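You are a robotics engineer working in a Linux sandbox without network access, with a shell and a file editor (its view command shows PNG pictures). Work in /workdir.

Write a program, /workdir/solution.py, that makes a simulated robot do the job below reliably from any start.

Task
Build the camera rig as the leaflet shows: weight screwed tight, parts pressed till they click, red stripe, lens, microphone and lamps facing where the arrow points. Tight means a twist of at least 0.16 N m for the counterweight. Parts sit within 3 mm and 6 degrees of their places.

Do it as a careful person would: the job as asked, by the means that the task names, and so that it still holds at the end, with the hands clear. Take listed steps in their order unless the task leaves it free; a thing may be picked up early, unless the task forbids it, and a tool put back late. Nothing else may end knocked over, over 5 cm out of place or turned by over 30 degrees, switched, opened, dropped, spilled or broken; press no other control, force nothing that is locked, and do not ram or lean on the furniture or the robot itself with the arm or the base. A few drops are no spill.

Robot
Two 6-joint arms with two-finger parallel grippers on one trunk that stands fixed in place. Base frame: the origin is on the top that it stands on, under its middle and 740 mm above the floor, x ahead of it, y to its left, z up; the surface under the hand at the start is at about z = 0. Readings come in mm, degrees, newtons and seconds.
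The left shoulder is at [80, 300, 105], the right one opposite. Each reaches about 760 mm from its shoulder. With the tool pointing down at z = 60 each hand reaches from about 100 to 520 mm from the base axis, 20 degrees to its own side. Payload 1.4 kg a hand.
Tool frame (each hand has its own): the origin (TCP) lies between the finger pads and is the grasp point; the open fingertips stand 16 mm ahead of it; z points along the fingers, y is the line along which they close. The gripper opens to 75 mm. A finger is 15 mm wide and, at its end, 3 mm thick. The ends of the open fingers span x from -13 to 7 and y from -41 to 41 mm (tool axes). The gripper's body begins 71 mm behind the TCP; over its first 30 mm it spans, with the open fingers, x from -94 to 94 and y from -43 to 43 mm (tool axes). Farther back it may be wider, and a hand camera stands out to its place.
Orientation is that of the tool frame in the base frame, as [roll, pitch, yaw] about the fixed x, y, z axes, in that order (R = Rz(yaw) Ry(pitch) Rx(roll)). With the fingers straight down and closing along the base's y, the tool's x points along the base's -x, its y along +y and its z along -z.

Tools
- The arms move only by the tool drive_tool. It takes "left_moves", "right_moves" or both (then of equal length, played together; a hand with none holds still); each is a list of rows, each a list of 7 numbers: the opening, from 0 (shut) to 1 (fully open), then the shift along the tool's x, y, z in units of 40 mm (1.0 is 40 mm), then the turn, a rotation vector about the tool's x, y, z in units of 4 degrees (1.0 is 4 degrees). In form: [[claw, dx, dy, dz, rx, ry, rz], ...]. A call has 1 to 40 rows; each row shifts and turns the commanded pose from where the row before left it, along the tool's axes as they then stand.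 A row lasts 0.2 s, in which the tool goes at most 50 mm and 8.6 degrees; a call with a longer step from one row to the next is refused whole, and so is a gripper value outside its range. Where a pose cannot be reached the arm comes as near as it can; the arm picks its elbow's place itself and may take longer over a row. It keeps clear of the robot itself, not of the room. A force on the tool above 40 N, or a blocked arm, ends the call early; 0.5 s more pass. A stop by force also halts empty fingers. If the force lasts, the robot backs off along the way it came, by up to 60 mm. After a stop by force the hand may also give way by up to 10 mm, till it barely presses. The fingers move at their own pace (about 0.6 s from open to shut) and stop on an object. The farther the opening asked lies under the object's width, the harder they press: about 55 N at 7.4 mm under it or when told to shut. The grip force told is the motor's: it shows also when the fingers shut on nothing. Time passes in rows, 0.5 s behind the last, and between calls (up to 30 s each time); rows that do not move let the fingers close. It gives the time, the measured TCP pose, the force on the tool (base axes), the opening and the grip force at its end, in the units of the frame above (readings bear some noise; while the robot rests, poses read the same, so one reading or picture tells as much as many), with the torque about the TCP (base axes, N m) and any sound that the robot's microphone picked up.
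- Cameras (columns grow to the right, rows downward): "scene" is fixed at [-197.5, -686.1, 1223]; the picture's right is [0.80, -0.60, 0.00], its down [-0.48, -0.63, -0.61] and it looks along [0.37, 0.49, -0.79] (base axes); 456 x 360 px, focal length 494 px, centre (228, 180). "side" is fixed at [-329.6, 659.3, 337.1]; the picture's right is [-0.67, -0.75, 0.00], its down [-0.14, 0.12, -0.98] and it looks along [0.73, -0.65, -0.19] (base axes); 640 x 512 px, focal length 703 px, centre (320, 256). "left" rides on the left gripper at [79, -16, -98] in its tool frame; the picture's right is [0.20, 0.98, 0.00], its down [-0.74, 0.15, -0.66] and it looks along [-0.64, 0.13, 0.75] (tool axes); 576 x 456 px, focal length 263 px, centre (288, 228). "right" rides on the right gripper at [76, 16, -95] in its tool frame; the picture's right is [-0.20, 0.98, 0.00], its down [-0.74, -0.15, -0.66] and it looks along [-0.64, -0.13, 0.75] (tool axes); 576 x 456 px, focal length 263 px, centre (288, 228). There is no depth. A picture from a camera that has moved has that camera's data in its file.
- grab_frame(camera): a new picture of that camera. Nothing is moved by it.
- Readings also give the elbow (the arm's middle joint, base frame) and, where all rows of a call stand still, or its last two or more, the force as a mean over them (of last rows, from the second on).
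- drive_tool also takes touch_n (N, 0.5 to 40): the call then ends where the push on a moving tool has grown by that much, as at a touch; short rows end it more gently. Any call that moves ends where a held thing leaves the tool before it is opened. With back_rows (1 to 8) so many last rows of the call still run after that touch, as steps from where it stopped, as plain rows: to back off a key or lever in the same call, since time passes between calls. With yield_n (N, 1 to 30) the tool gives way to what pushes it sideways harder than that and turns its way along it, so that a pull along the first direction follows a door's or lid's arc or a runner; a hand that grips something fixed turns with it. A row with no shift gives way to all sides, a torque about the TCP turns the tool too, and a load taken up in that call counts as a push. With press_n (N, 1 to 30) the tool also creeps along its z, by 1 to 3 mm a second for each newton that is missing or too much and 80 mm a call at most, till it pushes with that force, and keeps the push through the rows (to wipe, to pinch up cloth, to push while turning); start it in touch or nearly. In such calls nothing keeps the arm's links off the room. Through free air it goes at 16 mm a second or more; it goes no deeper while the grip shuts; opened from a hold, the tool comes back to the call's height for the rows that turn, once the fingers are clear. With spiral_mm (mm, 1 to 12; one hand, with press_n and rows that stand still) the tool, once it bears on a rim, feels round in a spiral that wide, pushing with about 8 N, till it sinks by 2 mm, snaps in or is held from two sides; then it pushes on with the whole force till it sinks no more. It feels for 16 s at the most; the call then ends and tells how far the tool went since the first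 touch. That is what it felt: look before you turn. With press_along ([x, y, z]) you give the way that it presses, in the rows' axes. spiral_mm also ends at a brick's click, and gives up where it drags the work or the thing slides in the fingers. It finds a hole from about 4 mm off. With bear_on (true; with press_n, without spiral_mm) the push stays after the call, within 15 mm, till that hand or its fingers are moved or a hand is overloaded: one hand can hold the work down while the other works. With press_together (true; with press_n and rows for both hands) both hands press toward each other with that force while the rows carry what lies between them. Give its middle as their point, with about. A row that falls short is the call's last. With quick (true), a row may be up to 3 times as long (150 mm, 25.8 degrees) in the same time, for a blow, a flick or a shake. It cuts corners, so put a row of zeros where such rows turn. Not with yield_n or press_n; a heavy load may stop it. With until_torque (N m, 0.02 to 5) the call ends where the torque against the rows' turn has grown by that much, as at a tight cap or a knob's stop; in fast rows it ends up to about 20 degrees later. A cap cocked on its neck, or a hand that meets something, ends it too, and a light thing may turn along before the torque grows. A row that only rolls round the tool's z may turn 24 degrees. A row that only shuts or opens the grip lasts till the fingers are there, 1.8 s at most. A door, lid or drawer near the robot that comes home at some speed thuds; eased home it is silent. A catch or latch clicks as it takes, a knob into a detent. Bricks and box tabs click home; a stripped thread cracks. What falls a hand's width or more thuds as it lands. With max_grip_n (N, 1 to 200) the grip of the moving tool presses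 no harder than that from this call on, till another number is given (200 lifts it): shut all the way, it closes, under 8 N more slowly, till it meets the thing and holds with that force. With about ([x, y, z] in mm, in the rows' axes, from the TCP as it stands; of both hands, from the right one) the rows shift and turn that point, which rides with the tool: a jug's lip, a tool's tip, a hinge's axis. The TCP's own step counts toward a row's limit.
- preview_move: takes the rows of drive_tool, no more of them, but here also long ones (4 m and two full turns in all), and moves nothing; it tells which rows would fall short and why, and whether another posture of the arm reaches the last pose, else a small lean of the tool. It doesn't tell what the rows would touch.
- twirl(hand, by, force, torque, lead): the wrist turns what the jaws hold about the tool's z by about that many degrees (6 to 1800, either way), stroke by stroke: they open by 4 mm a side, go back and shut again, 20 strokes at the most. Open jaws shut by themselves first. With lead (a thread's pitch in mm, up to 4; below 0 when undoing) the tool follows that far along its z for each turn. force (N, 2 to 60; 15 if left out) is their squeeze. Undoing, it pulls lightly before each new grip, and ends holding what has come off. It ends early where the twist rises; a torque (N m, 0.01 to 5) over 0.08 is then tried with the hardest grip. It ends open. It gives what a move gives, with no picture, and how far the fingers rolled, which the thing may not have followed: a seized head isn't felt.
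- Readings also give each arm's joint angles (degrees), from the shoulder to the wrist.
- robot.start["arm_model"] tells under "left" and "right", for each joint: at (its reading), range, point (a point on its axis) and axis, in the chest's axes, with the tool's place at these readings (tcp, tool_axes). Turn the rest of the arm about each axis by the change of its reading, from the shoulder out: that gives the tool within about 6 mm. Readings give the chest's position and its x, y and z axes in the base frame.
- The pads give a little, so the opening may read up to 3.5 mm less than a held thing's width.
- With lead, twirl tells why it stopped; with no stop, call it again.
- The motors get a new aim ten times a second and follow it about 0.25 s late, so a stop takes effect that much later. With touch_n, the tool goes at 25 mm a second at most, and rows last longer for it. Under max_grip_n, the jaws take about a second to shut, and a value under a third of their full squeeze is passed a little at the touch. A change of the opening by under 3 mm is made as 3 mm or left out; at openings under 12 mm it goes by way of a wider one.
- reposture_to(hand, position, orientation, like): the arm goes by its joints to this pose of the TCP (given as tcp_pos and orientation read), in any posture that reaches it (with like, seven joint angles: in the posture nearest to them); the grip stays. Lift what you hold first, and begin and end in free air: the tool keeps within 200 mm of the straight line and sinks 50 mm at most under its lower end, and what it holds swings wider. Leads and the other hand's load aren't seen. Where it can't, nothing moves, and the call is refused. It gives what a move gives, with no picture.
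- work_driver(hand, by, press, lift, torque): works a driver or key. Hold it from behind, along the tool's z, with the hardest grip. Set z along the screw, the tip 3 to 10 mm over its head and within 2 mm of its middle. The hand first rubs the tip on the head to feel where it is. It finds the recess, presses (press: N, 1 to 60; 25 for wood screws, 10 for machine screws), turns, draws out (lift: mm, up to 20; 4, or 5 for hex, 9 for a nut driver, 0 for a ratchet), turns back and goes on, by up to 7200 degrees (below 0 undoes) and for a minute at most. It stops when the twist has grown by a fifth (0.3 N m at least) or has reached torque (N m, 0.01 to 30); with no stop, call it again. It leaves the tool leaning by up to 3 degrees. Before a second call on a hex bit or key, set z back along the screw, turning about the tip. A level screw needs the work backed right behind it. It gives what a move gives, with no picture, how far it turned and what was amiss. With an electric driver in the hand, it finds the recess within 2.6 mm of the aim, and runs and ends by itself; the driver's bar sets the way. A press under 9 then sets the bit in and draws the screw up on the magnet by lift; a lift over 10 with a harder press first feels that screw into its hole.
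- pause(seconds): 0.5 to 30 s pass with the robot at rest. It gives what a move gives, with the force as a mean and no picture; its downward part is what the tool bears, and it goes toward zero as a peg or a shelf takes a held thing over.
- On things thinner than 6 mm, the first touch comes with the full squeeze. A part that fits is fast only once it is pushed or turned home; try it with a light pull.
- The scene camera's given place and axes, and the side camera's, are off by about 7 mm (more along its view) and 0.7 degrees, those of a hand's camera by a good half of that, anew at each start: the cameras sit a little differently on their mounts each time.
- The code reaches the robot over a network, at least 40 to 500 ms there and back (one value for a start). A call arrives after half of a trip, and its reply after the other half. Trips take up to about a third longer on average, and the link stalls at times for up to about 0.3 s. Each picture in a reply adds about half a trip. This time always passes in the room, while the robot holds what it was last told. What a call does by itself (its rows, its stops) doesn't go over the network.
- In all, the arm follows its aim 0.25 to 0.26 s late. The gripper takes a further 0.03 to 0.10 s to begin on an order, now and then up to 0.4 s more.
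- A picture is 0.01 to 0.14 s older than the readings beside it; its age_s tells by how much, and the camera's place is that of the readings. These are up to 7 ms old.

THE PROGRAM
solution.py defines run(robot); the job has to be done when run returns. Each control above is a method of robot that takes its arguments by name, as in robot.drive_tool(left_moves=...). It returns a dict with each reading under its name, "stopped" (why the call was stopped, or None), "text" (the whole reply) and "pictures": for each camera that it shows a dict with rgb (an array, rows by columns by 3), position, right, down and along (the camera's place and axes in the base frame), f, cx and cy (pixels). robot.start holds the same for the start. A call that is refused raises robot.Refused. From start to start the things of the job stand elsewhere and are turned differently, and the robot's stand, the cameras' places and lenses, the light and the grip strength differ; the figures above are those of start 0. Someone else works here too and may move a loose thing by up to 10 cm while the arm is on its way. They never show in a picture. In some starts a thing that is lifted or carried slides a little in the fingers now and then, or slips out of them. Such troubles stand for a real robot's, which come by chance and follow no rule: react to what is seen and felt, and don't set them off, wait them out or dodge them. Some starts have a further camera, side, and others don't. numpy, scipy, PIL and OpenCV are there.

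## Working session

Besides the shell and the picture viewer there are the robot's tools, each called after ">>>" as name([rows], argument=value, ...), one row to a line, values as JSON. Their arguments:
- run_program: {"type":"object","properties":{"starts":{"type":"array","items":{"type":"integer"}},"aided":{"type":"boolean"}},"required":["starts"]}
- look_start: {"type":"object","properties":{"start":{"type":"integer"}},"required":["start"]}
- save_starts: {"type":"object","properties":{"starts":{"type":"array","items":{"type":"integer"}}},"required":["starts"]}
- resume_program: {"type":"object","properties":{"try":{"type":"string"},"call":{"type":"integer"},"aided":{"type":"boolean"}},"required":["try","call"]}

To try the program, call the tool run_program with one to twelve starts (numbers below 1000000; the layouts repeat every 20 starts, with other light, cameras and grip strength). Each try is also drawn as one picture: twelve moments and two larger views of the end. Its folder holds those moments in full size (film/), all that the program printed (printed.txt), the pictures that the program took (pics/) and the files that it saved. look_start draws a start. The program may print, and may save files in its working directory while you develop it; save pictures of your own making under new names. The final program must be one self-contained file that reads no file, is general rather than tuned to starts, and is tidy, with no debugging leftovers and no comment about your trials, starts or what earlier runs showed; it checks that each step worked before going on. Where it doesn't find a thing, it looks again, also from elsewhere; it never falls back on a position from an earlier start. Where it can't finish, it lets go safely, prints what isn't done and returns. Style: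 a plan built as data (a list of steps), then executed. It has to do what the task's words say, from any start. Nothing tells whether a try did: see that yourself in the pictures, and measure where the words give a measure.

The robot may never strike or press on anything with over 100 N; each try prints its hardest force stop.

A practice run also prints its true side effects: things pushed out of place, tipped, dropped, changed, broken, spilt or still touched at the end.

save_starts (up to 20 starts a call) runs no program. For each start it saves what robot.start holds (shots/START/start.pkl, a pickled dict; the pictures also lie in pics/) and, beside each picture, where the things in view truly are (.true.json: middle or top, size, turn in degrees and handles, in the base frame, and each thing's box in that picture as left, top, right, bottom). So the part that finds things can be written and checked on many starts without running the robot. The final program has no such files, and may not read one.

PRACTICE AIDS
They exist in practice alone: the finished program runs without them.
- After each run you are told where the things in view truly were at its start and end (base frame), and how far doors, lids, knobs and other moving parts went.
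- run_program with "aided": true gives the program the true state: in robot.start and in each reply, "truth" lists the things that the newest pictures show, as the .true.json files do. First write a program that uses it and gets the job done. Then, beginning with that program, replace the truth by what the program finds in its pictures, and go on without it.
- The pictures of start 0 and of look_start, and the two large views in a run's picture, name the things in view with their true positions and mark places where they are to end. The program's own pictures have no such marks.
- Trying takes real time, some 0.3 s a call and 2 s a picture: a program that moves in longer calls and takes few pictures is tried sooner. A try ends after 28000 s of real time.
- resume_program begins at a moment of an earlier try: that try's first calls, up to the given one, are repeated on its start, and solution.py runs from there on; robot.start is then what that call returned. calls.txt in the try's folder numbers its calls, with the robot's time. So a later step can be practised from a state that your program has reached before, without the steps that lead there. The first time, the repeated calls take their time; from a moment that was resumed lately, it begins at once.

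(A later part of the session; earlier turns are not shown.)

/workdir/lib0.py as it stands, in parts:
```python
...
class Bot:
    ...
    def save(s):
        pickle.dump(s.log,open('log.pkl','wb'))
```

View /workdir/v/a.png

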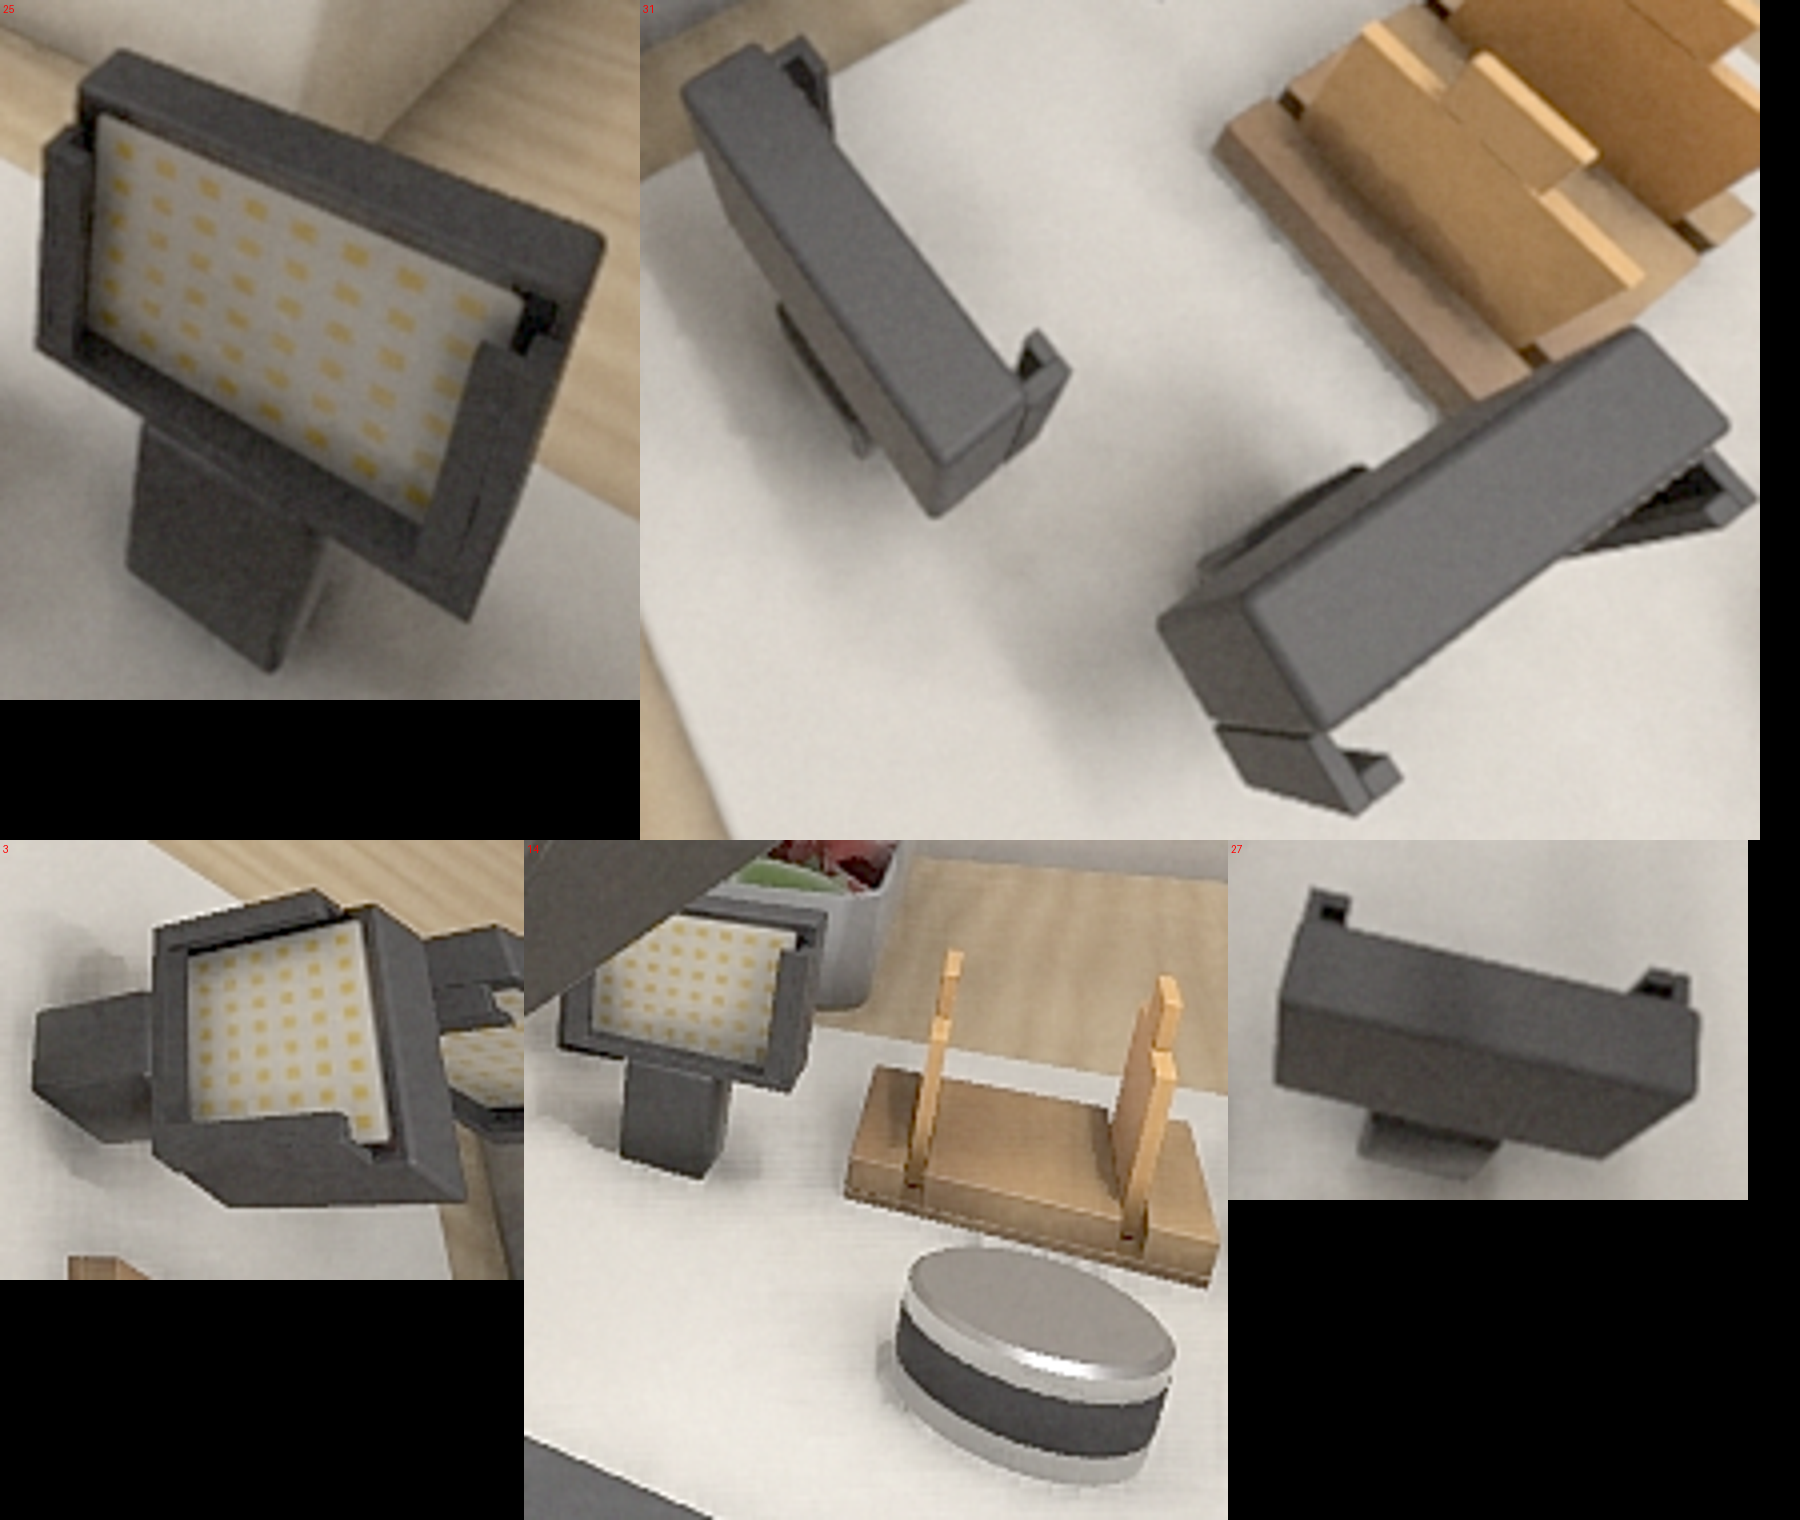

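```bash
mkdir -p /workdir/src; cd /workdir; cat > src/a_geometry.py <<'EOF'
import itertools

import cv2
import numpy as np
from scipy import ndimage
from scipy.spatial.transform import Rotation

# ---------------------------------------------------------------- geometry

EX, EY, EZ = np.eye(3)


def unit(v):
    v = np.asarray(v, float)
    return v / np.maximum(np.linalg.norm(v, axis=-1, keepdims=True), 1e-12)


def norm(v):
    return float(np.linalg.norm(v))


def cross(a, b):
    a, b = np.asarray(a), np.asarray(b)
    return np.stack([a[..., 1] * b[..., 2] - a[..., 2] * b[..., 1],
                     a[..., 2] * b[..., 0] - a[..., 0] * b[..., 2],
                     a[..., 0] * b[..., 1] - a[..., 1] * b[..., 0]], -1)


def exp_rot(w):
    """Rotation matrix of a rotation vector (radians)."""
    return cv2.Rodrigues(np.asarray(w, float))[0]


def log_rot(R):
    """Rotation vector (radians) of a rotation matrix."""
    return Rotation.from_matrix(R).as_rotvec()


def rot(axis, degrees):
    return exp_rot(unit(axis) * np.radians(degrees))


def angle_between(a, b):
    return float(np.degrees(np.arccos(np.clip(unit(a) @ unit(b), -1, 1))))


def turn_between(a, b):
    """The least rotation that takes direction a to direction b."""
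    axis = cross(unit(a), unit(b))
    return rot(axis, angle_between(a, b)) if norm(axis) > 1e-9 else np.eye(3)


def pose(p=(0, 0, 0), R=None):
    T = np.eye(4)
    T[:3, 3] = p
    if R is not None:
        T[:3, :3] = R
    return T


def inv(T):
    return pose(-T[:3, :3].T @ T[:3, 3], T[:3, :3].T)


def apply(T, points):
    return np.asarray(points, float) @ T[:3, :3].T + T[:3, 3]


def shifted(T, by):
    return pose(T[:3, 3] + by, T[:3, :3])


def turned(T, R, about):
    """The pose T after the rotation R about a point, both in the outer frame."""
    return pose(about + R @ (T[:3, 3] - about), R @ T[:3, :3])


def nudged(T, step):
    """The pose T after a small shift and turn (6 numbers) in its own axes."""
    return T @ pose(step[:3], exp_rot(step[3:]))


def difference(A, B):
    """The step that nudges pose A to pose B."""
    D = inv(A) @ B
    return np.r_[D[:3, 3], log_rot(D[:3, :3])]


def gap(A, B):
    """Distance (mm) and angle (degrees) between two poses."""
    d = difference(A, B)
    return norm(d[:3]), float(np.degrees(norm(d[3:])))


def between(A, B, share):
    return nudged(A, difference(A, B) * share)


def adjoint(T):
    """Maps a step in the axes of T to the same step in the outer frame."""
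    R, (x, y, z) = T[:3, :3], T[:3, 3]
    A = np.zeros((6, 6))
    A[:3, :3] = A[3:, 3:] = R
    A[:3, 3:] = np.array([[0, -z, y], [z, 0, -x], [-y, x, 0]]) @ R
    return A


def spread(mm, degrees):
    """Six standard deviations of a pose, from those of its place and of its turn."""
    return np.r_[np.broadcast_to(mm, 3), np.radians(np.broadcast_to(degrees, 3))]
EOF
cat > src/b_shapes.py <<'EOF'


# ---------------------------------------------------------------- shapes

COLOURS = {
    'other': (170, 145, 110), 'white': (205, 200, 192), 'black': (45, 45, 45),
    'steel': (165, 162, 158), 'blue': (25, 60, 115), 'red': (175, 40, 32),
    'orange': (180, 112, 48), 'brown': (125, 85, 48), 'foam': (88, 88, 88),
    'panel': (150, 140, 118), 'glass': (70, 70, 72), 'hand': (45, 45, 45),
}
STUFF = {name: i for i, name in enumerate(COLOURS)}
PALETTE = np.array(list(COLOURS.values()), np.float32)


class Solid:
    """A convex solid through rings of corners, swollen by a rounding radius."""

    def __init__(self, rings, stuff, rounding=0.0):
        self.corners = np.concatenate(rings).astype(float)
        self.stuff, self.rounding = STUFF[stuff], rounding
        n, m = len(rings[0]), len(rings)
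        faces = [list(range(n)), list(range((m - 1) * n, m * n))]
        faces += [[k * n + i, k * n + (i + 1) % n, (k + 1) * n + (i + 1) % n, (k + 1) * n + i]
                  for k in range(m - 1) for i in range(n)]
        middle, planes, sides = self.corners.mean(0), [], {}
        for f, face in enumerate(faces):
            ring = self.corners[face]
            normal = unit(cross(ring, np.roll(ring, -1, 0)).sum(0))
            normal *= np.sign(normal @ (ring.mean(0) - middle))
            planes.append([*normal, (ring @ normal).max() + rounding])
            for a, b in zip(face, np.roll(face, -1)):
                sides.setdefault((min(a, b), max(a, b)), []).append(f)
        self.planes = np.array(planes)
        self.edges = np.array([[*ends, *pair] for ends, pair in sides.items()])


def box(x, y, z, stuff, rounding=0.0):
    """A box between the given limits; a single number is a width about zero."""
    (x0, x1), (y0, y1), (z0, z1) = [
        np.add((-s / 2, s / 2) if np.isscalar(s) else s, (rounding, -rounding)) for s in (x, y, z)]
    return Solid([[(x0, y0, h), (x1, y0, h), (x1, y1, h), (x0, y1, h)] for h in (z0, z1)],
                 stuff, rounding)


def lathe(profile, stuff, at=(0, 0), axis='z', sides=24):
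    """A round solid about z or y from (place along the axis, radius) pairs."""
    t = np.arange(sides) * 2 * np.pi / sides
    grow = 1 / np.cos(np.pi / sides) ** 0.67
    rings = [np.c_[at[0] + grow * r * np.cos(t), at[1] + grow * r * np.sin(t), np.full(sides, s)]
             for s, r in profile]
    return Solid([r[:, [0, 2, 1]] if axis == 'y' else r for r in rings], stuff)


def peg(x, y, z, width, depth, height, chamfer):
    rings = [[(x + sx * (width / 2 - c), y + sy * (depth / 2 - c), z + h)
              for sx, sy in ((-1, -1), (1, -1), (1, 1), (-1, 1))]
             for h, c in ((0, 0), (height - chamfer, 0), (height, chamfer))]
    return Solid(rings, 'steel')


class Shape:
    """A rigid set of solids, with sample points along their edges."""

    def __init__(self, solids, spacing=3.0):
        self.solids = solids
        self.planes = np.concatenate([s.planes for s in solids])
        self.first = np.cumsum([0] + [len(s.planes) for s in solids[:-1]])
        self.stuff = np.array([s.stuff for s in solids])
        self.corners = np.concatenate([s.corners for s in solids])
        self.low = np.min([s.corners.min(0) - s.rounding for s in solids], 0)
        self.high = np.max([s.corners.max(0) + s.rounding for s in solids], 0)
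        self.middle, self.radius = (self.low + self.high) / 2, norm(self.high - self.low) / 2
        rows, offset = [], 0
        for k, s in enumerate(solids):
            for a, b, f, g in s.edges:
                length = norm(s.corners[b] - s.corners[a])
                if length > 0.8:
                    count = max(1, int(length / spacing))
                    rows += [(a + offset, b + offset, (i + 0.5) / count, self.first[k] + f,
                              self.first[k] + g, k, s.rounding, length / count) for i in range(count)]
            offset += len(s.corners)
        rows = np.array(rows)
        self.ends, self.share = rows[:, :2].astype(int), rows[:, 2:3]
        a, b = self.corners[self.ends.T]
        self.points, self.tangents = a + (b - a) * self.share, unit(b - a)
        self.left, self.right = self.planes[rows[:, 3:5].astype(int).T, :3]
        self.owner, self.rounding, self.length = rows[:, 5].astype(int), rows[:, 6], rows[:, 7]
        self.sharp = (self.left * self.right).sum(1) < 0.5

    def entries(self, origin, rays):
        """How far along each ray it enters each solid (inf where it misses)."""
        slope = rays.astype(np.float32) @ self.planes[:, :3].T.astype(np.float32)
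        slope[slope == 0] = 1e-9
        t = (self.planes[:, 3] - self.planes[:, :3] @ origin).astype(np.float32) / slope
        enter = np.maximum.reduceat(np.where(slope < 0, t, -np.inf), self.first, 1)
        leave = np.minimum.reduceat(np.where(slope > 0, t, np.inf), self.first, 1)
        return np.where((enter < leave) & (enter > 0), enter, np.inf)

    def clearance(self, points):
        """A lower bound of each point's distance from the shape (negative inside)."""
        height = points @ self.planes[:, :3].T - self.planes[:, 3]
        return np.maximum.reduceat(height, self.first, 1).min(1)
EOF
cat > dims.py <<'EOF'
exec(open('/workdir/src/a_geometry.py').read()); exec(open('/workdir/src/b_shapes.py').read())
D0=dict(
 foot=dict(h=18,r=3,py=-20,pw=16,ph=13,pc=1.5,sy=65,sr=5,sh=35,a0=-80,a1=-58,aw=16),
 column=dict(w=26,h=100,r=2,pw=16,pc=1.5),
 rail=dict(h=18,r=2,px=120,pw=14,pd=14,cw=24,cd=16,pc=1.5,ch=28,ph=28,s0=6,s1=12,sx=138),
 camera=dict(y0=-20,y1=20,h=64,r=4,pw=12,pd=12,pc=1.2,dx=35,dr=8,dh=69,bx=-35,by=-5,br=4.5,bh=67,lz=32,lr=25,l1=-58,r0=-54,r1=-50,dy=0,py=0),
 mic=dict(w=22,d=28,h=16,z=30,fr=15,f0=-43,f1=-1,br=11,b1=35,fc=5,fr0=10),
 lamp=dict(sw=26,sd=26,z0=40,y0=-5,y1=13,r=2,f=-15,ct=88,wi=32,li=27,ly=-12,sill=44,pw=30,p0=45,p1=92),
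 weight=dict(b0=8,b1=24,c=2,r=23.6),
 filter=dict(h=56,tw=24),
 stand=dict(s=3),
 board=dict(),
)
def make(n,d):
    g=type('o',(),d)
    if n=='foot': return [box(150,180,(0,g.h),'black',g.r),peg(0,g.py,g.h,g.pw,g.pw,g.ph,g.pc),lathe([(g.h,g.sr),(g.sh-1,g.sr),(g.sh,g.sr-1)],'steel',(0,g.sy),sides=12),
        Solid([[(0,g.a0,z),(g.aw,g.a1,z),(-g.aw,g.a1,z)] for z in (g.h-.2,g.h+.2)],'red')]
    if n=='column': return [box(g.w,g.w,(0,g.h),'blue',g.r),peg(0,0,g.h,g.pw,g.pw,110-g.h,g.pc)]
    if n=='rail': return [box(280,30,(0,g.h),'black',g.r),peg(0,0,g.h,g.cw,g.cd,g.ch-g.h,g.pc),peg(g.px,0,g.h,g.pw,g.pd,g.ph-g.h,g.pc),peg(-g.px,0,g.h,g.pw,g.pd,g.ph-g.h,g.pc),box(2*g.sx,(-15.2,-14.8),(g.s0,g.s1),'red')]
    if n=='camera': return [box(100,(g.y0,g.y1),(0,g.h),'black',g.r),peg(0,g.py,g.h,g.pw,g.pd,74-g.h,g.pc),lathe([(g.h,g.dr),(g.dh,g.dr)],'steel',(g.dx,g.dy),sides=16),lathe([(g.h,g.br),(g.bh,g.br)],'red',(g.bx,g.by),sides=12),
        lathe([(g.y0,g.lr),(g.l1,g.lr)],'black',(0,g.lz),'y'),lathe([(g.r0,g.lr+.3),(g.r1,g.lr+.3)],'red',(0,g.lz),'y')]
    if n=='mic': return [box(g.w,g.d,(0,g.h),'red',1),lathe([(g.f0,g.fr0),(g.f0+g.fc,g.fr),(g.f1,g.fr)],'foam',(0,g.z),'y',16),lathe([(g.f1,g.br),(g.b1,g.br)],'black',(0,g.z),'y',16)]
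    if n=='lamp': return [box(g.sw,g.sd,(0,g.z0),'black',1.5),box(70,(g.y0,g.y1),(g.z0,96),'black',g.r),box(2*g.pw,(g.y0-.4,g.y0),(g.p0,g.p1),'panel'),
        box((g.wi,35),(g.f,g.y0),(g.z0,g.ct),'black'),box((-35,-g.wi),(g.f,g.y0),(g.z0,g.ct),'black'),box((g.li,g.wi),(g.f,g.ly),(g.z0,g.ct),'black'),box((-g.wi,-g.li),(g.f,g.ly),(g.z0,g.ct),'black'),box(70,(g.f,g.y0),(g.z0,g.sill),'black')]
    if n=='weight': return [lathe([(0,g.r-1),(1,g.r),(32-g.c,g.r),(32,g.r-g.c)],'steel'),lathe([(g.b0,24),(g.b1,24)],'black')]
    if n=='filter': return [box(62,4,(0,g.h),'orange'),box(g.tw,4,(g.h,70),'orange')]
    if n=='stand': return [box(80,84,(0,4),'brown'),box(80,(-42,-25-g.s),(4,16),'brown'),box(80,(25+g.s,42),(4,16),'brown'),box(80,50-2*g.s,(4,16),'brown')]
    if n=='board': return [box(800,300,(0,10),'white')]
EOF
cat > src/d_vision.py <<'EOF'


# ---------------------------------------------------------------- edges in pictures


class View:
    """A picture with the estimated pose of its camera."""

    def __init__(self, picture):
        self.rgb = np.asarray(picture['rgb'], np.uint8)
        self.image = cv2.GaussianBlur(self.rgb.astype(np.float32), (0, 0), 0.7)
        self.f = float(picture['f'])
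        self.centre = np.array([picture['cx'], picture['cy']]) - 0.5
        axes = np.array([picture['right'], picture['down'], picture['along']], float).T
        self.T = pose(picture['position'], Rotation.from_matrix(axes).as_matrix())
        self.blind = np.zeros(self.rgb.shape[:2], bool)

    def project(self, points):
        """Pixels of points given in the camera's frame."""
        return points[..., :2] / np.maximum(points[..., 2:], 1e-3) * self.f + self.centre

    def rays(self, pixels):
        return np.concatenate([(pixels - self.centre) / self.f, np.ones_like(pixels[..., :1])], -1)

    def sees(self, pixels, margin=3):
        h, w = self.blind.shape
        x, y = pixels[..., 0], pixels[..., 1]
        inside = (x > margin) & (x < w - 1 - margin) & (y > margin) & (y < h - 1 - margin)
        return inside & ~self.blind[np.clip(y, 0, h - 1).astype(int), np.clip(x, 0, w - 1).astype(int)]

    def sample(self, pixels, image=None):
        grid = pixels.astype(np.float32).reshape(len(pixels), -1, 2)
        values = cv2.remap(self.image if image is None else image, grid, None, cv2.INTER_LINEAR,
                           borderMode=cv2.BORDER_REPLICATE)
        return values.reshape(*pixels.shape[:-1], -1)


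def cast(rays, scene, skip=None):
    """Depth and stuff first met by each ray; scene lists (shape, pose in the camera's frame).

    skip is (index in scene, solid for each ray): the solid that this ray passes through."""
    depth, stuff = np.full(len(rays), np.inf), np.zeros(len(rays), int)
    directions = unit(rays)
    for k, (shape, T) in enumerate(scene):
        middle = apply(T, shape.middle)
        along = directions @ middle
        near = np.flatnonzero((middle @ middle - along ** 2 < shape.radius ** 2) & (along > -shape.radius))
        if not len(near):
            continue
        t = shape.entries(inv(T)[:3, 3], rays[near] @ T[:3, :3])
        if skip and skip[0] == k:
            own = np.flatnonzero(skip[1][near] >= 0)
            t[own, skip[1][near][own]] = np.inf
        first, t = t.argmin(1), t.min(1)
        closer = t < depth[near]
        depth[near[closer]], stuff[near[closer]] = t[closer], shape.stuff[first[closer]]
    return depth, stuff


class Outline:
    """The edge points of one shape that a view should show, with the stuff on both sides."""

    def __init__(self, view, scene, k, creases=False, most=400):
        shape, T = scene[k]
        sight = shape.points - inv(T)[:3, 3]
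        left, right = (shape.left * sight).sum(1) < 0, (shape.right * sight).sum(1) < 0
        rim = left != right
        index = np.flatnonzero(rim | (creases & left & right & shape.sharp))
        pixels = view.project(apply(T, shape.points[index]))
        index = index[view.sees(pixels) & (apply(T, shape.points[index])[:, 2] > 20)]
        stride = int(np.ceil(max(len(index), 1) / most))
        index = index[::stride]
        rim, outward = rim[index], unit(shape.left[index] + shape.right[index])
        across = unit(cross(shape.tangents[index], sight[index]))
        across *= np.where((across * outward).sum(1) < 0, -1, 1)[:, None]
        points = shape.points[index] + shape.rounding[index, None] * np.where(rim[:, None], across, outward)
        seen = apply(T, points)
        pixels = view.project(seen)
        normals = unit((across @ T[:3, :3].T)[:, :2])
        length = np.linalg.norm(view.project(seen + shape.tangents[index] @ T[:3, :3].T) - pixels, axis=1)
        n, own = len(index), shape.owner[index]
        rays = view.rays(np.concatenate([pixels, pixels - 1.2 * normals, pixels + 1.5 * normals]))
        depth, stuff = cast(rays, scene, (k, np.r_[own, np.full(n, -1), np.where(rim, own, -1)]))
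        depth, stuff = depth.reshape(3, n) - seen[:, 2], stuff.reshape(3, n)
        keep = (depth[0] > -0.7) & (depth[1:].min(0) > -5) & view.sees(pixels)
        keep &= (stuff[1] == shape.stuff[own]) | (depth[1] > 5)
        self.index, self.points, self.pixels = index[keep], points[keep], pixels[keep]
        self.normals, self.inner, self.outer = normals[keep], shape.stuff[own][keep], stuff[2][keep]
        self.weight = np.minimum(length * shape.length[index] * stride / 3, 1.5)[keep]
        self.contrast = PALETTE[self.outer] - PALETTE[self.inner]
        self.faint = np.linalg.norm(self.contrast, axis=1) < 30
        self.weight *= np.where(self.faint, 0.25, 1)

    def match(self, view, reach):
        """Finds the likely edges within reach (pixels) along each point's normal."""
        steps = np.arange(-reach - 2, reach + 2.01, 0.5)
        line = self.pixels[:, None] + steps[None, :, None] * self.normals[:, None]
        along = self.normals[:, None, ::-1] * [1, -1]
        colours = sum(view.sample(line + s * along) for s in (-1, 0, 1)) / 3
        slope = colours[:, 2:] - colours[:, :-2]
        size = np.maximum(np.linalg.norm(self.contrast, axis=1), 30)[:, None]
        rise = (slope * self.contrast[:, None]).sum(2) / size
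        either = self.faint | (self.inner == STUFF['steel']) | (self.outer == STUFF['steel'])
        rise = np.where(self.faint[:, None], np.abs(slope.sum(2)) / 1.7, rise)
        full = np.where(either, 0.08, 0.13)[:, None] * size + 4
        before, peak, after = rise[:, :-2], rise[:, 1:-1], rise[:, 2:]
        crest = (peak > before) & (peak >= after) & (peak > 0.25 * full + 1) & view.sees(line[:, 2:-2], 1)
        quality = np.where(crest, np.minimum(peak / full, 1) * (0.4 + 0.6 * peak / (rise.max(1)[:, None] + 1e-3)), 0)
        place = steps[2:-2] + 0.25 * (before - after) / np.minimum(before - 2 * peak + after, -1e-6)
        best = np.argsort(-quality, 1)[:, :4]
        self.quality = np.take_along_axis(quality, best, 1)
        self.offsets = np.where(self.quality > 0, np.take_along_axis(place, best, 1), 0)

    def misfit(self, view, T, blur):
        """Residuals (pixels), weights and their derivatives by a step of the shape at pose T."""
        seen = apply(T, self.points)
        moved = ((view.project(seen) - self.pixels) * self.normals).sum(1)
        errors = self.offsets - moved[:, None]
        belief = self.quality / (1 + (errors / blur) ** 2 / 3) ** 3
        total = belief.sum(1)
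        residual = (belief * errors).sum(1) / (total + 1e-9)
        z = seen[:, 2:]
        pull = np.c_[self.normals, -(self.normals * seen[:, :2] / z).sum(1)] * view.f / z @ T[:3, :3]
        return residual, self.weight * np.minimum(total, 1), np.c_[pull, cross(self.points, pull)]
EOF
cat > vtools.py <<'EOF'
exec(open('/workdir/dims.py').read()); exec(open('/workdir/src/d_vision.py').read())
import pickle, json, time
from PIL import Image, ImageDraw
np.set_printoptions(precision=2,suppress=True,linewidth=180)
NAMES={'rig foot':'foot','lamp filter':'filter','counterweight':'weight','column':'column','cross rail':'rail','camera':'camera','microphone':'mic','video lamp':'lamp','filter stand':'stand','prep board':'board'}
def draw(view,scene,s=2,creases=False,box=None,gamma=0.7,ks=None):
    a=(255*(view.rgb/255.)**gamma).astype(np.uint8)
    a=cv2.resize(a,None,fx=s,fy=s,interpolation=cv2.INTER_CUBIC)
    for k in (range(len(scene)) if ks is None else ks):
        o=Outline(view,scene,k,creases,2000)
        for p,f in zip(o.pixels,o.faint):
            cv2.circle(a,tuple(np.round(((p+.5)*s-.5)*16).astype(int)),16 if s>2 else 10,(0,255,255) if f else (0,255,0),-1,cv2.LINE_AA,4)
    a=a[::-1,::-1]
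    if box: a=a[box[1]*s:box[3]*s,box[0]*s:box[2]*s]
    return np.ascontiguousarray(a)
def tile(ims,out='v/a.png',W=1800):
    x=y=hh=0; pos=[]
    for im in ims:
        if x+im.shape[1]>W: x=0;y+=hh;hh=0
        pos.append((x,y)); x+=im.shape[1]; hh=max(hh,im.shape[0])
    O=Image.new('RGB',(max(p[0]+im.shape[1] for p,im in zip(pos,ims)),y+hh))
    for im,p in zip(ims,pos): O.paste(Image.fromarray(im),p)
    O.save(out)
def gripper_mask(views):
    m=np.max([v.rgb.max(2) for v in views],0)<125
    lab,n=ndimage.label(m); m=lab==lab[-5,288]
    return ndimage.binary_dilation(ndimage.binary_fill_holes(m),iterations=3)
EOF
cat > t1.py <<'EOF'
from vtools import *
L=pickle.load(open('runs/004_start1/log.pkl','rb'))
V=[View(l['pic']) for l in L]
for h in('left','right'):
    vs=[v for v,l in zip(V,L) if l['cam']==h]; m=gripper_mask(vs)
    for v in vs: v.blind=m
T=pickle.load(open('shots/1/start.pkl','rb'))
things=json.load(open('shots/1/pics/000_scene.true.json'))['things']
B=[]
for t in things:
    if t['name'] in NAMES:
        n=NAMES[t['name']]; sh=Shape(make(n,D0[n])); R=rot(EZ,t['yaw'])
        p=np.array(t['centre'])-R@sh.middle; p[2]=t['foot_top_z'][0]
        B.append((n,sh,pose(p,R)))
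tile([draw(V[i],[(s,inv(V[i].T)@T) for n,s,T in B],1) for i in (0,4,6,16,22,27)])
pickle.dump(([v.blind for v in V],[(n,T) for n,s,T in B]),open('v/t1.pkl','wb'))
EOF
python3 t1.py
```

```text
(no output)
```

View /workdir/v/a.png

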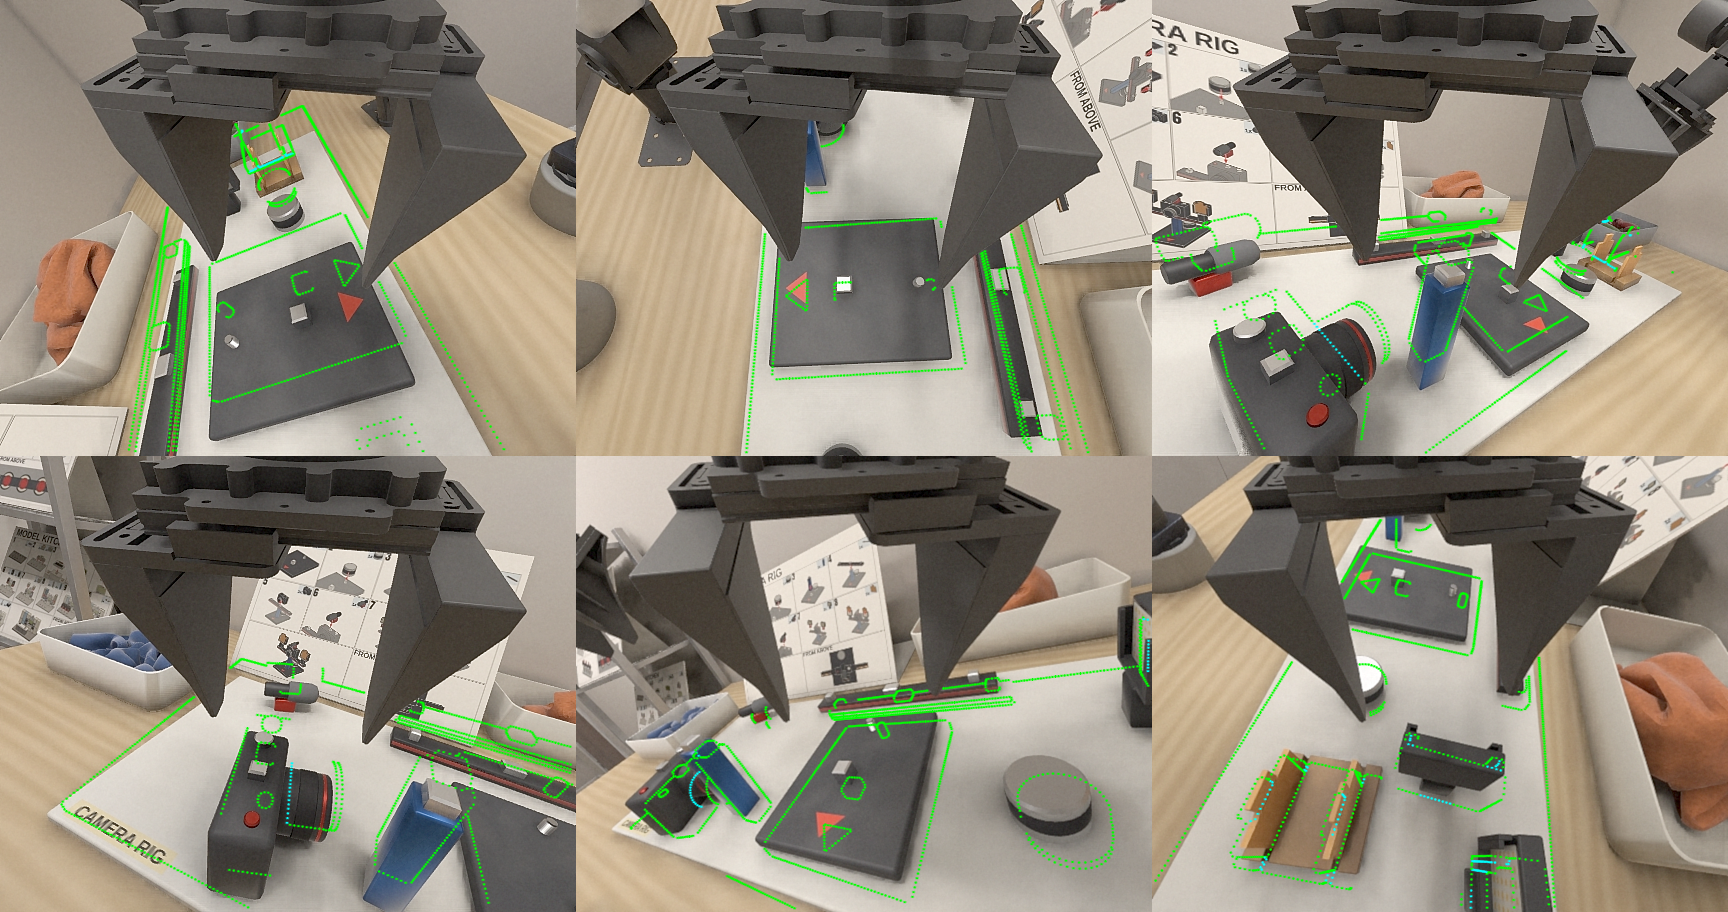

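```bash
cd /workdir; cat > ba.py <<'EOF'
from vtools import *
def coarse(view,B,maxdeg=8):
    scene=[(s,inv(view.T)@T) for n,s,T in B]
    blind=view.blind; view.blind=np.zeros_like(blind)
    O=[Outline(view,scene,k,False,120) for k in range(len(B))]; view.blind=blind
    X=np.concatenate([apply(scene[k][1],o.points) for k,o in enumerate(O)]); N=np.concatenate([o.normals for o in O]); C=np.concatenate([o.contrast for o in O]); W=np.concatenate([o.weight*~o.faint for o in O])
    C=C/np.maximum((C*C).sum(1),900)[:,None]
    img=cv2.GaussianBlur(view.image,(0,0),3)
    best=(-1,None)
    g=np.arange(-maxdeg,maxdeg+.1,1.0)
    Rs=Rotation.from_rotvec(np.radians([(a,b,c) for a in g for b in g for c in (-5,-2.5,0,2.5,5)])).as_matrix()
    P=view.project(np.einsum('rij,nj->rni',Rs,X))
    d=view.sample(P+3*N,img)-view.sample(P-3*N,img)
    s=(np.clip((d*C).sum(2),-.1,.5)*view.sees(P)*W).sum(1)
    R=Rs[s.argmax()]
    view.T=view.T@pose(R=R.T)
def fitview(view,B,sched=((16,8),(10,4),(6,2),(4,1),(3,.7)),prior=None):
    T0=view.T.copy()
    for reach,blur in sched:
        scene=[(s,inv(view.T)@T) for n,s,T in B]
        O=[Outline(view,scene,k) for k in range(len(B))]
        for o in O:
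            if len(o.points): o.match(view,reach)
        for it in range(5):
            H=np.diag(1/spread(8,4)**2)*blur**2; g=H@difference(view.T,T0); tw=0;tt=0;rr=0
            for o,(n,s,T) in zip(O,B):
                if not len(o.points): continue
                rel=inv(view.T)@T; r,w,J=o.misfit(view,rel,blur); J=-J@adjoint(inv(rel))
                H+=J.T@(J*w[:,None]); g+=J.T@(w*r); tw+=w.sum(); tt+=o.weight.sum(); rr+=(w*r*r).sum()
            view.T=nudged(view.T,np.linalg.solve(H,g))
    return tw/tt,np.sqrt(rr/tw)
def bundle(V,B,D,reach,blur,free=(),creases=False,dimsd=3):
    keys=[(n,k) for n in D for k in D[n] if n in set(b[0] for b in B)]
    sh={n:Shape(make(n,D[n])) for n in D}; B[:]=[(n,sh[n],T) for n,_,T in B]
    dP={}
    for n,k in keys:
        d=dict(D[n]); d[k]+=.01; sol=make(n,d); c=np.concatenate([s.corners for s in sol]); s=sh[n]
        a,b=c[s.ends.T]; dP[n,k]=((a+(b-a)*s.share-s.points)/.01,(np.array([x.rounding for x in sol])[s.owner]-s.rounding)/.01)
    nv,nb,nk=6*len(V),6*len(B),len(keys); N=nv+nb+nk+3
    H=np.zeros((N,N)); g=np.zeros(N); tw=rr=0
    for i,v in enumerate(V):
        scene=[(s,inv(v.T)@T) for n,s,T in B]
        for k,(n,s,T) in enumerate(B):
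            o=Outline(v,scene,k,creases,800)
            if not len(o.points): continue
            o.match(v,reach); rel=scene[k][1]; r,w,J=o.misfit(v,rel,blur)
            w=w*np.minimum(1,(250/apply(rel,o.points)[:,2])**2)
            ks=[j for j,kk in enumerate(keys) if kk[0]==n]
            off=unit(o.points-s.points[o.index]+1e-9)
            Jd=np.array([(J[:,:3]*(dP[keys[j]][0][o.index]+off*dP[keys[j]][1][o.index,None])).sum(1) for j in ks]).reshape(len(ks),len(r)).T
            Jf=np.c_[((o.pixels-v.centre)*o.normals).sum(1)/v.f,o.normals]
            JJ=np.c_[-J@adjoint(inv(rel)),J,Jd,Jf]; idx=np.r_[6*i:6*i+6,nv+6*k:nv+6*k+6,nv+nb+np.array(ks,int),N-3:N]
            H[np.ix_(idx,idx)]+=JJ.T@(JJ*w[:,None]); g[idx]+=JJ.T@(w*r); tw+=w.sum(); rr+=(w*r*r).sum()
    pr=np.r_[np.tile(spread(5,2),len(V)),np.concatenate([spread([1,1,1e-3],[1e-3,1e-3,1]) if n in free else spread(1e-3,1e-4) for n,_,_ in B]),np.full(nk,dimsd*.3),1e-4,1e-4,1e-4]
    H+=np.diag(1/pr**2); x=np.linalg.solve(H,g)
    for i,v in enumerate(V): v.T=nudged(v.T,x[6*i:6*i+6])
    B[:]=[(n,s,nudged(T,x[nv+6*k:nv+6*k+6])) for k,(n,s,T) in enumerate(B)]
    for j,(n,k) in enumerate(keys):
        D[n][k]+=x[nv+nb+j]
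        if k in('r','pc','c') : D[n][k]=max(D[n][k],0.3)
    H[N-3:,N-3:]-=np.diag(1/pr[-3:]**2)
    return np.sqrt(rr/tw),tw,np.linalg.solve(H,g)[-3:]
EOF
cat > t2.py <<'EOF'
from ba import *
L=pickle.load(open('runs/004_start1/log.pkl','rb'))
V=[View(l['pic']) for l in L]
bl,B=pickle.load(open('v/t1.pkl','rb'))
B=[(n,Shape(make(n,D0[n])),T) for n,T in B]
for i,(v,b) in enumerate(zip(V,bl)):
    v.blind=b; T0=v.T.copy(); t=time.time()
    coarse(v,B); t1=time.time(); q=fitview(v,B)
    print(i,np.round(q,2),(v.T-T0)[:3,3],np.degrees(log_rot(v.T[:3,:3]@T0[:3,:3].T)),round(t1-t,2),round(time.time()-t1,2))
D=D0
for reach,blur in [(8,3)]*4+[(6,2)]*4+[(4,1)]*5:
    print(bundle(V,B,D,reach,blur,free=('camera','mic','lamp','weight','rail','column','stand','filter')))
for n in D: print(n,{k:round(float(x),1) for k,x in D[n].items()})
for n,s,T in B: print(n,apply(T,s.middle),np.degrees(log_rot(T[:3,:3])))
pickle.dump((D,[v.T for v in V],[(n,T) for n,s,T in B]),open('v/t2.pkl','wb'))
tile([draw(V[i],[(s,inv(V[i].T)@T) for n,s,T in B],2,box=(0,170,576,456)) for i in (6,16,22,25)],W=2400)
EOF
time python3 t2.py
```

```text
0 [0.66 0.33] [-19.19  -8.58   0.72] [-4.84 -2.3   1.37] 0.38 0.43
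1 [0.65 0.31] [-12.55   7.79   6.39] [-0.84 -3.6   1.04] 0.25 0.13
2 [0.66 0.27] [-7.5   6.06  4.77] [-1.14 -3.56  1.35] 0.26 0.39
3 [0.52 0.43] [-5.36 -3.12  3.39] [-2.23 -3.3   1.46] 0.45 0.46
4 [0.65 0.27] [-10.87   3.61  11.34] [-2.21 -3.32  1.14] 0.34 0.27
5 [0.62 0.36] [-11.89   7.11  12.15] [-1.2  -4.08  1.22] 0.25 0.21
6 [0.41 0.46] [-5.81 -3.53  2.87] [-1.73 -4.38  1.42] 0.34 0.24
7 [0.6  0.38] [-14.11  -8.88   2.42] [-3.71 -3.47  1.59] 0.4 0.31
8 [0.56 0.38] [-10.4   -5.82  17.32] [-4.35 -2.65  1.53] 0.28 0.4
9 [0.55 0.39] [-5.04 -2.86  6.2 ] [-2.15 -3.98  1.52] 0.31 0.33
10 [0.7 0.2] [-13.51   7.05   1.33] [-0.61 -4.36  0.95] 0.21 0.18
11 [0.56 0.28] [-7.27 -1.17 14.42] [-3.52 -3.01  1.14] 0.13 0.14
12 [0.7  0.28] [-17.95  -3.13  12.45] [-3.23 -3.89  1.28] 0.21 0.2
13 [0.63 0.36] [-22.16  -4.61  -1.81] [-5.21 -2.12  0.91] 0.37 0.34
14 [0.57 0.37] [ -9.26 -11.23   5.4 ] [-2.87 -3.91  1.35] 0.36 0.35
15 [0.47 0.42] [-5.08 -2.5   3.1 ] [-0.66 -4.84  1.5 ] 0.31 0.25
16 [0.5  0.44] [-2.95 -3.45  3.22] [-1.27 -4.64  2.26] 0.2 0.2
17 [0.43 0.41] [-8.05 -0.54  6.29] [-0.09 -4.86  1.35] 0.28 0.2
18 [0.56 0.4 ] [ 1.6   8.41 -0.93] [-1.51  1.8  -2.54] 0.48 0.32
19 [0.64 0.29] [ 3.78  8.02 -1.61] [-1.43  1.67 -2.19] 0.2 0.19
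20 [0.57 0.3 ] [ 0.36 -7.1  -0.99] [-1.87 -0.25 -3.  ] 0.18 0.18
21 [0.66 0.32] [ 1.63  8.1  -5.04] [-1.65  0.65 -2.52] 0.23 0.16
22 [0.43 0.41] [-7.05  2.64 -3.09] [-1.31  1.27 -2.29] 0.19 0.21
23 [0.54 0.34] [-0.41 -4.71  4.19] [-0.58 -1.89 -2.25] 0.21 0.21
24 [0.46 0.4 ] [-6.05  1.91  0.11] [-0.85  1.12 -2.97] 0.22 0.21
25 [0.49 0.39] [-6.55 -0.24 -0.94] [-0.68  1.83 -2.54] 0.2 0.26
26 [0.48 0.44] [-0.32  6.87 -3.28] [-0.36  0.52 -2.99] 0.16 0.17
27 [0.56 0.35] [-2.51 -5.01  1.75] [-1.21 -0.26 -2.78] 0.27 0.21
28 [0.54 0.35] [10.    3.86  0.34] [ 0.62  2.07 -2.21] 0.19 0.28
29 [0.5 0.4] [ 4.37  5.51 -3.46] [ 0.17 -0.33 -2.46] 0.11 0.15
30 [0.51 0.36] [-8.79  3.22 -2.7 ] [-0.87 -0.63 -3.11] 0.14 0.31
31 [0.51 0.34] [ 7.21  5.43 -1.71] [-0.39  0.86 -2.39] 0.36 0.37
32 [0.44 0.44] [-8.02 -1.81 -2.84] [-0.29  1.06 -2.93] 0.39 0.48
(np.float64(0.9694710413937067), np.float64(17486.703681617), array([ 0.17, -0.14, -0.36]))
(np.float64(0.653746379372301), np.float64(18542.17164362086), array([-0.06, -0.15, -0.44]))
(np.float64(0.5958124916873537), np.float64(18252.06695188104), array([-0.06, -0.16, -0.56]))
(np.float64(0.5799210472138531), np.float64(18021.2332055963), array([-0.09, -0.01, -0.75]))
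(np.float64(0.47938034384340367), np.float64(17200.722570440506), array([-0.1 ,  0.05, -0.65]))
(np.float64(0.45434368422510296), np.float64(17438.909018661052), array([-0.11,  0.07, -0.64]))
(np.float64(0.4465417355237076), np.float64(17543.28703477), array([-0.13,  0.07, -0.65]))
(np.float64(0.4406952327155543), np.float64(17580.651397358055), array([-0.14,  0.08, -0.66]))
(np.float64(0.322555586607014), np.float64(15965.468485279185), array([-0.07,  0.14, -0.48]))
(np.float64(0.3125345197687684), np.float64(16271.365593262193), array([-0.1 ,  0.1 , -0.37]))
(np.float64(0.30823216991110475), np.float64(16376.54452378866), array([-0.1 ,  0.08, -0.32]))
(np.float64(0.3060478523402925), np.float64(16452.590837609685), array([-0.09,  0.07, -0.29]))
(np.float64(0.3042841120061678), np.float64(16519.825254495718), array([-0.08,  0.08, -0.27]))
foot {'h': 17.1, 'r': 2.9, 'py': -15.4, 'pw': 13.6, 'ph': 19.2, 'pc': 1.0, 'sy': 62.2, 'sr': 4.4, 'sh': 31.9, 'a0': -77.4, 'a1': -55.9, 'aw': 16.6}
column {'w': 25.6, 'h': 99.9, 'r': 1.2, 'pw': 16.2, 'pc': 1.5}
rail {'h': 17.8, 'r': 3.3, 'px': 116.1, 'pw': 11.1, 'pd': 12.0, 'cw': 19.3, 'cd': 11.6, 'pc': 0.3, 'ch': 26.9, 'ph': 27.7, 's0': 6.4, 's1': 11.4, 'sx': 139.8}
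camera {'y0': -19.7, 'y1': 19.5, 'h': 65.4, 'r': 4.0, 'pw': 10.5, 'pd': 10.7, 'pc': 0.8, 'dx': 38.0, 'dr': 5.7, 'dh': 71.1, 'bx': -36.2, 'by': -4.0, 'br': 4.0, 'bh': 68.5, 'lz': 32.5, 'lr': 25.3, 'l1': -57.4, 'r0': -52.8, 'r1': -52.5, 'dy': 1.9, 'py': -0.3}
mic {'w': 20.2, 'd': 29.0, 'h': 19.5, 'z': 30.4, 'fr': 14.8, 'f0': -44.5, 'f1': -3.1, 'br': 10.3, 'b1': 31.7, 'fc': 6.8, 'fr0': 10.6}
lamp {'sw': 27.3, 'sd': 27.4, 'z0': 41.0, 'y0': -3.8, 'y1': 11.9, 'r': 1.0, 'f': -12.4, 'ct': 88.4, 'wi': 32.2, 'li': 27.4, 'ly': -9.5, 'sill': 44.0, 'pw': 29.6, 'p0': 44.4, 'p1': 92.6}
weight {'b0': 9.2, 'b1': 24.0, 'c': 1.0, 'r': 24.0}
filter {'h': 54.8, 'tw': 23.4}
stand {'s': 2.4}
board {}
foot [318.    30.    28.12] [  0.   0. -90.]
filter [ 272.69 -261.     49.  ] [ -0.     0.   -89.94]
filter [ 322.99 -260.84   49.  ] [  0.    -0.   -89.95]
weight [ 296.61 -137.42   26.  ] [ -0.   -0.  -14.7]
column [266.83 170.97  65.  ] [  0.    -0.   -89.88]
rail [465.64  30.23  23.85] [ -0.    -0.   -89.97]
camera [268.72 263.86  47.  ] [-0.   -0.   15.76]
mic [455.4  321.84  32.67] [-0.   -0.   24.32]
lamp [ 391.49 -220.57   58.  ] [ -0.    -0.   176.21]
lamp [ 438.94 -301.23   58.  ] [ -0.     0.   -86.03]
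stand [ 298.03 -260.99   18.  ] [ -0.     0.   -89.99]
board [353.  30.   5.] [  0.   0. -90.]
real	0m48.026s
user	0m36.806s
sys	0m0.869s
```

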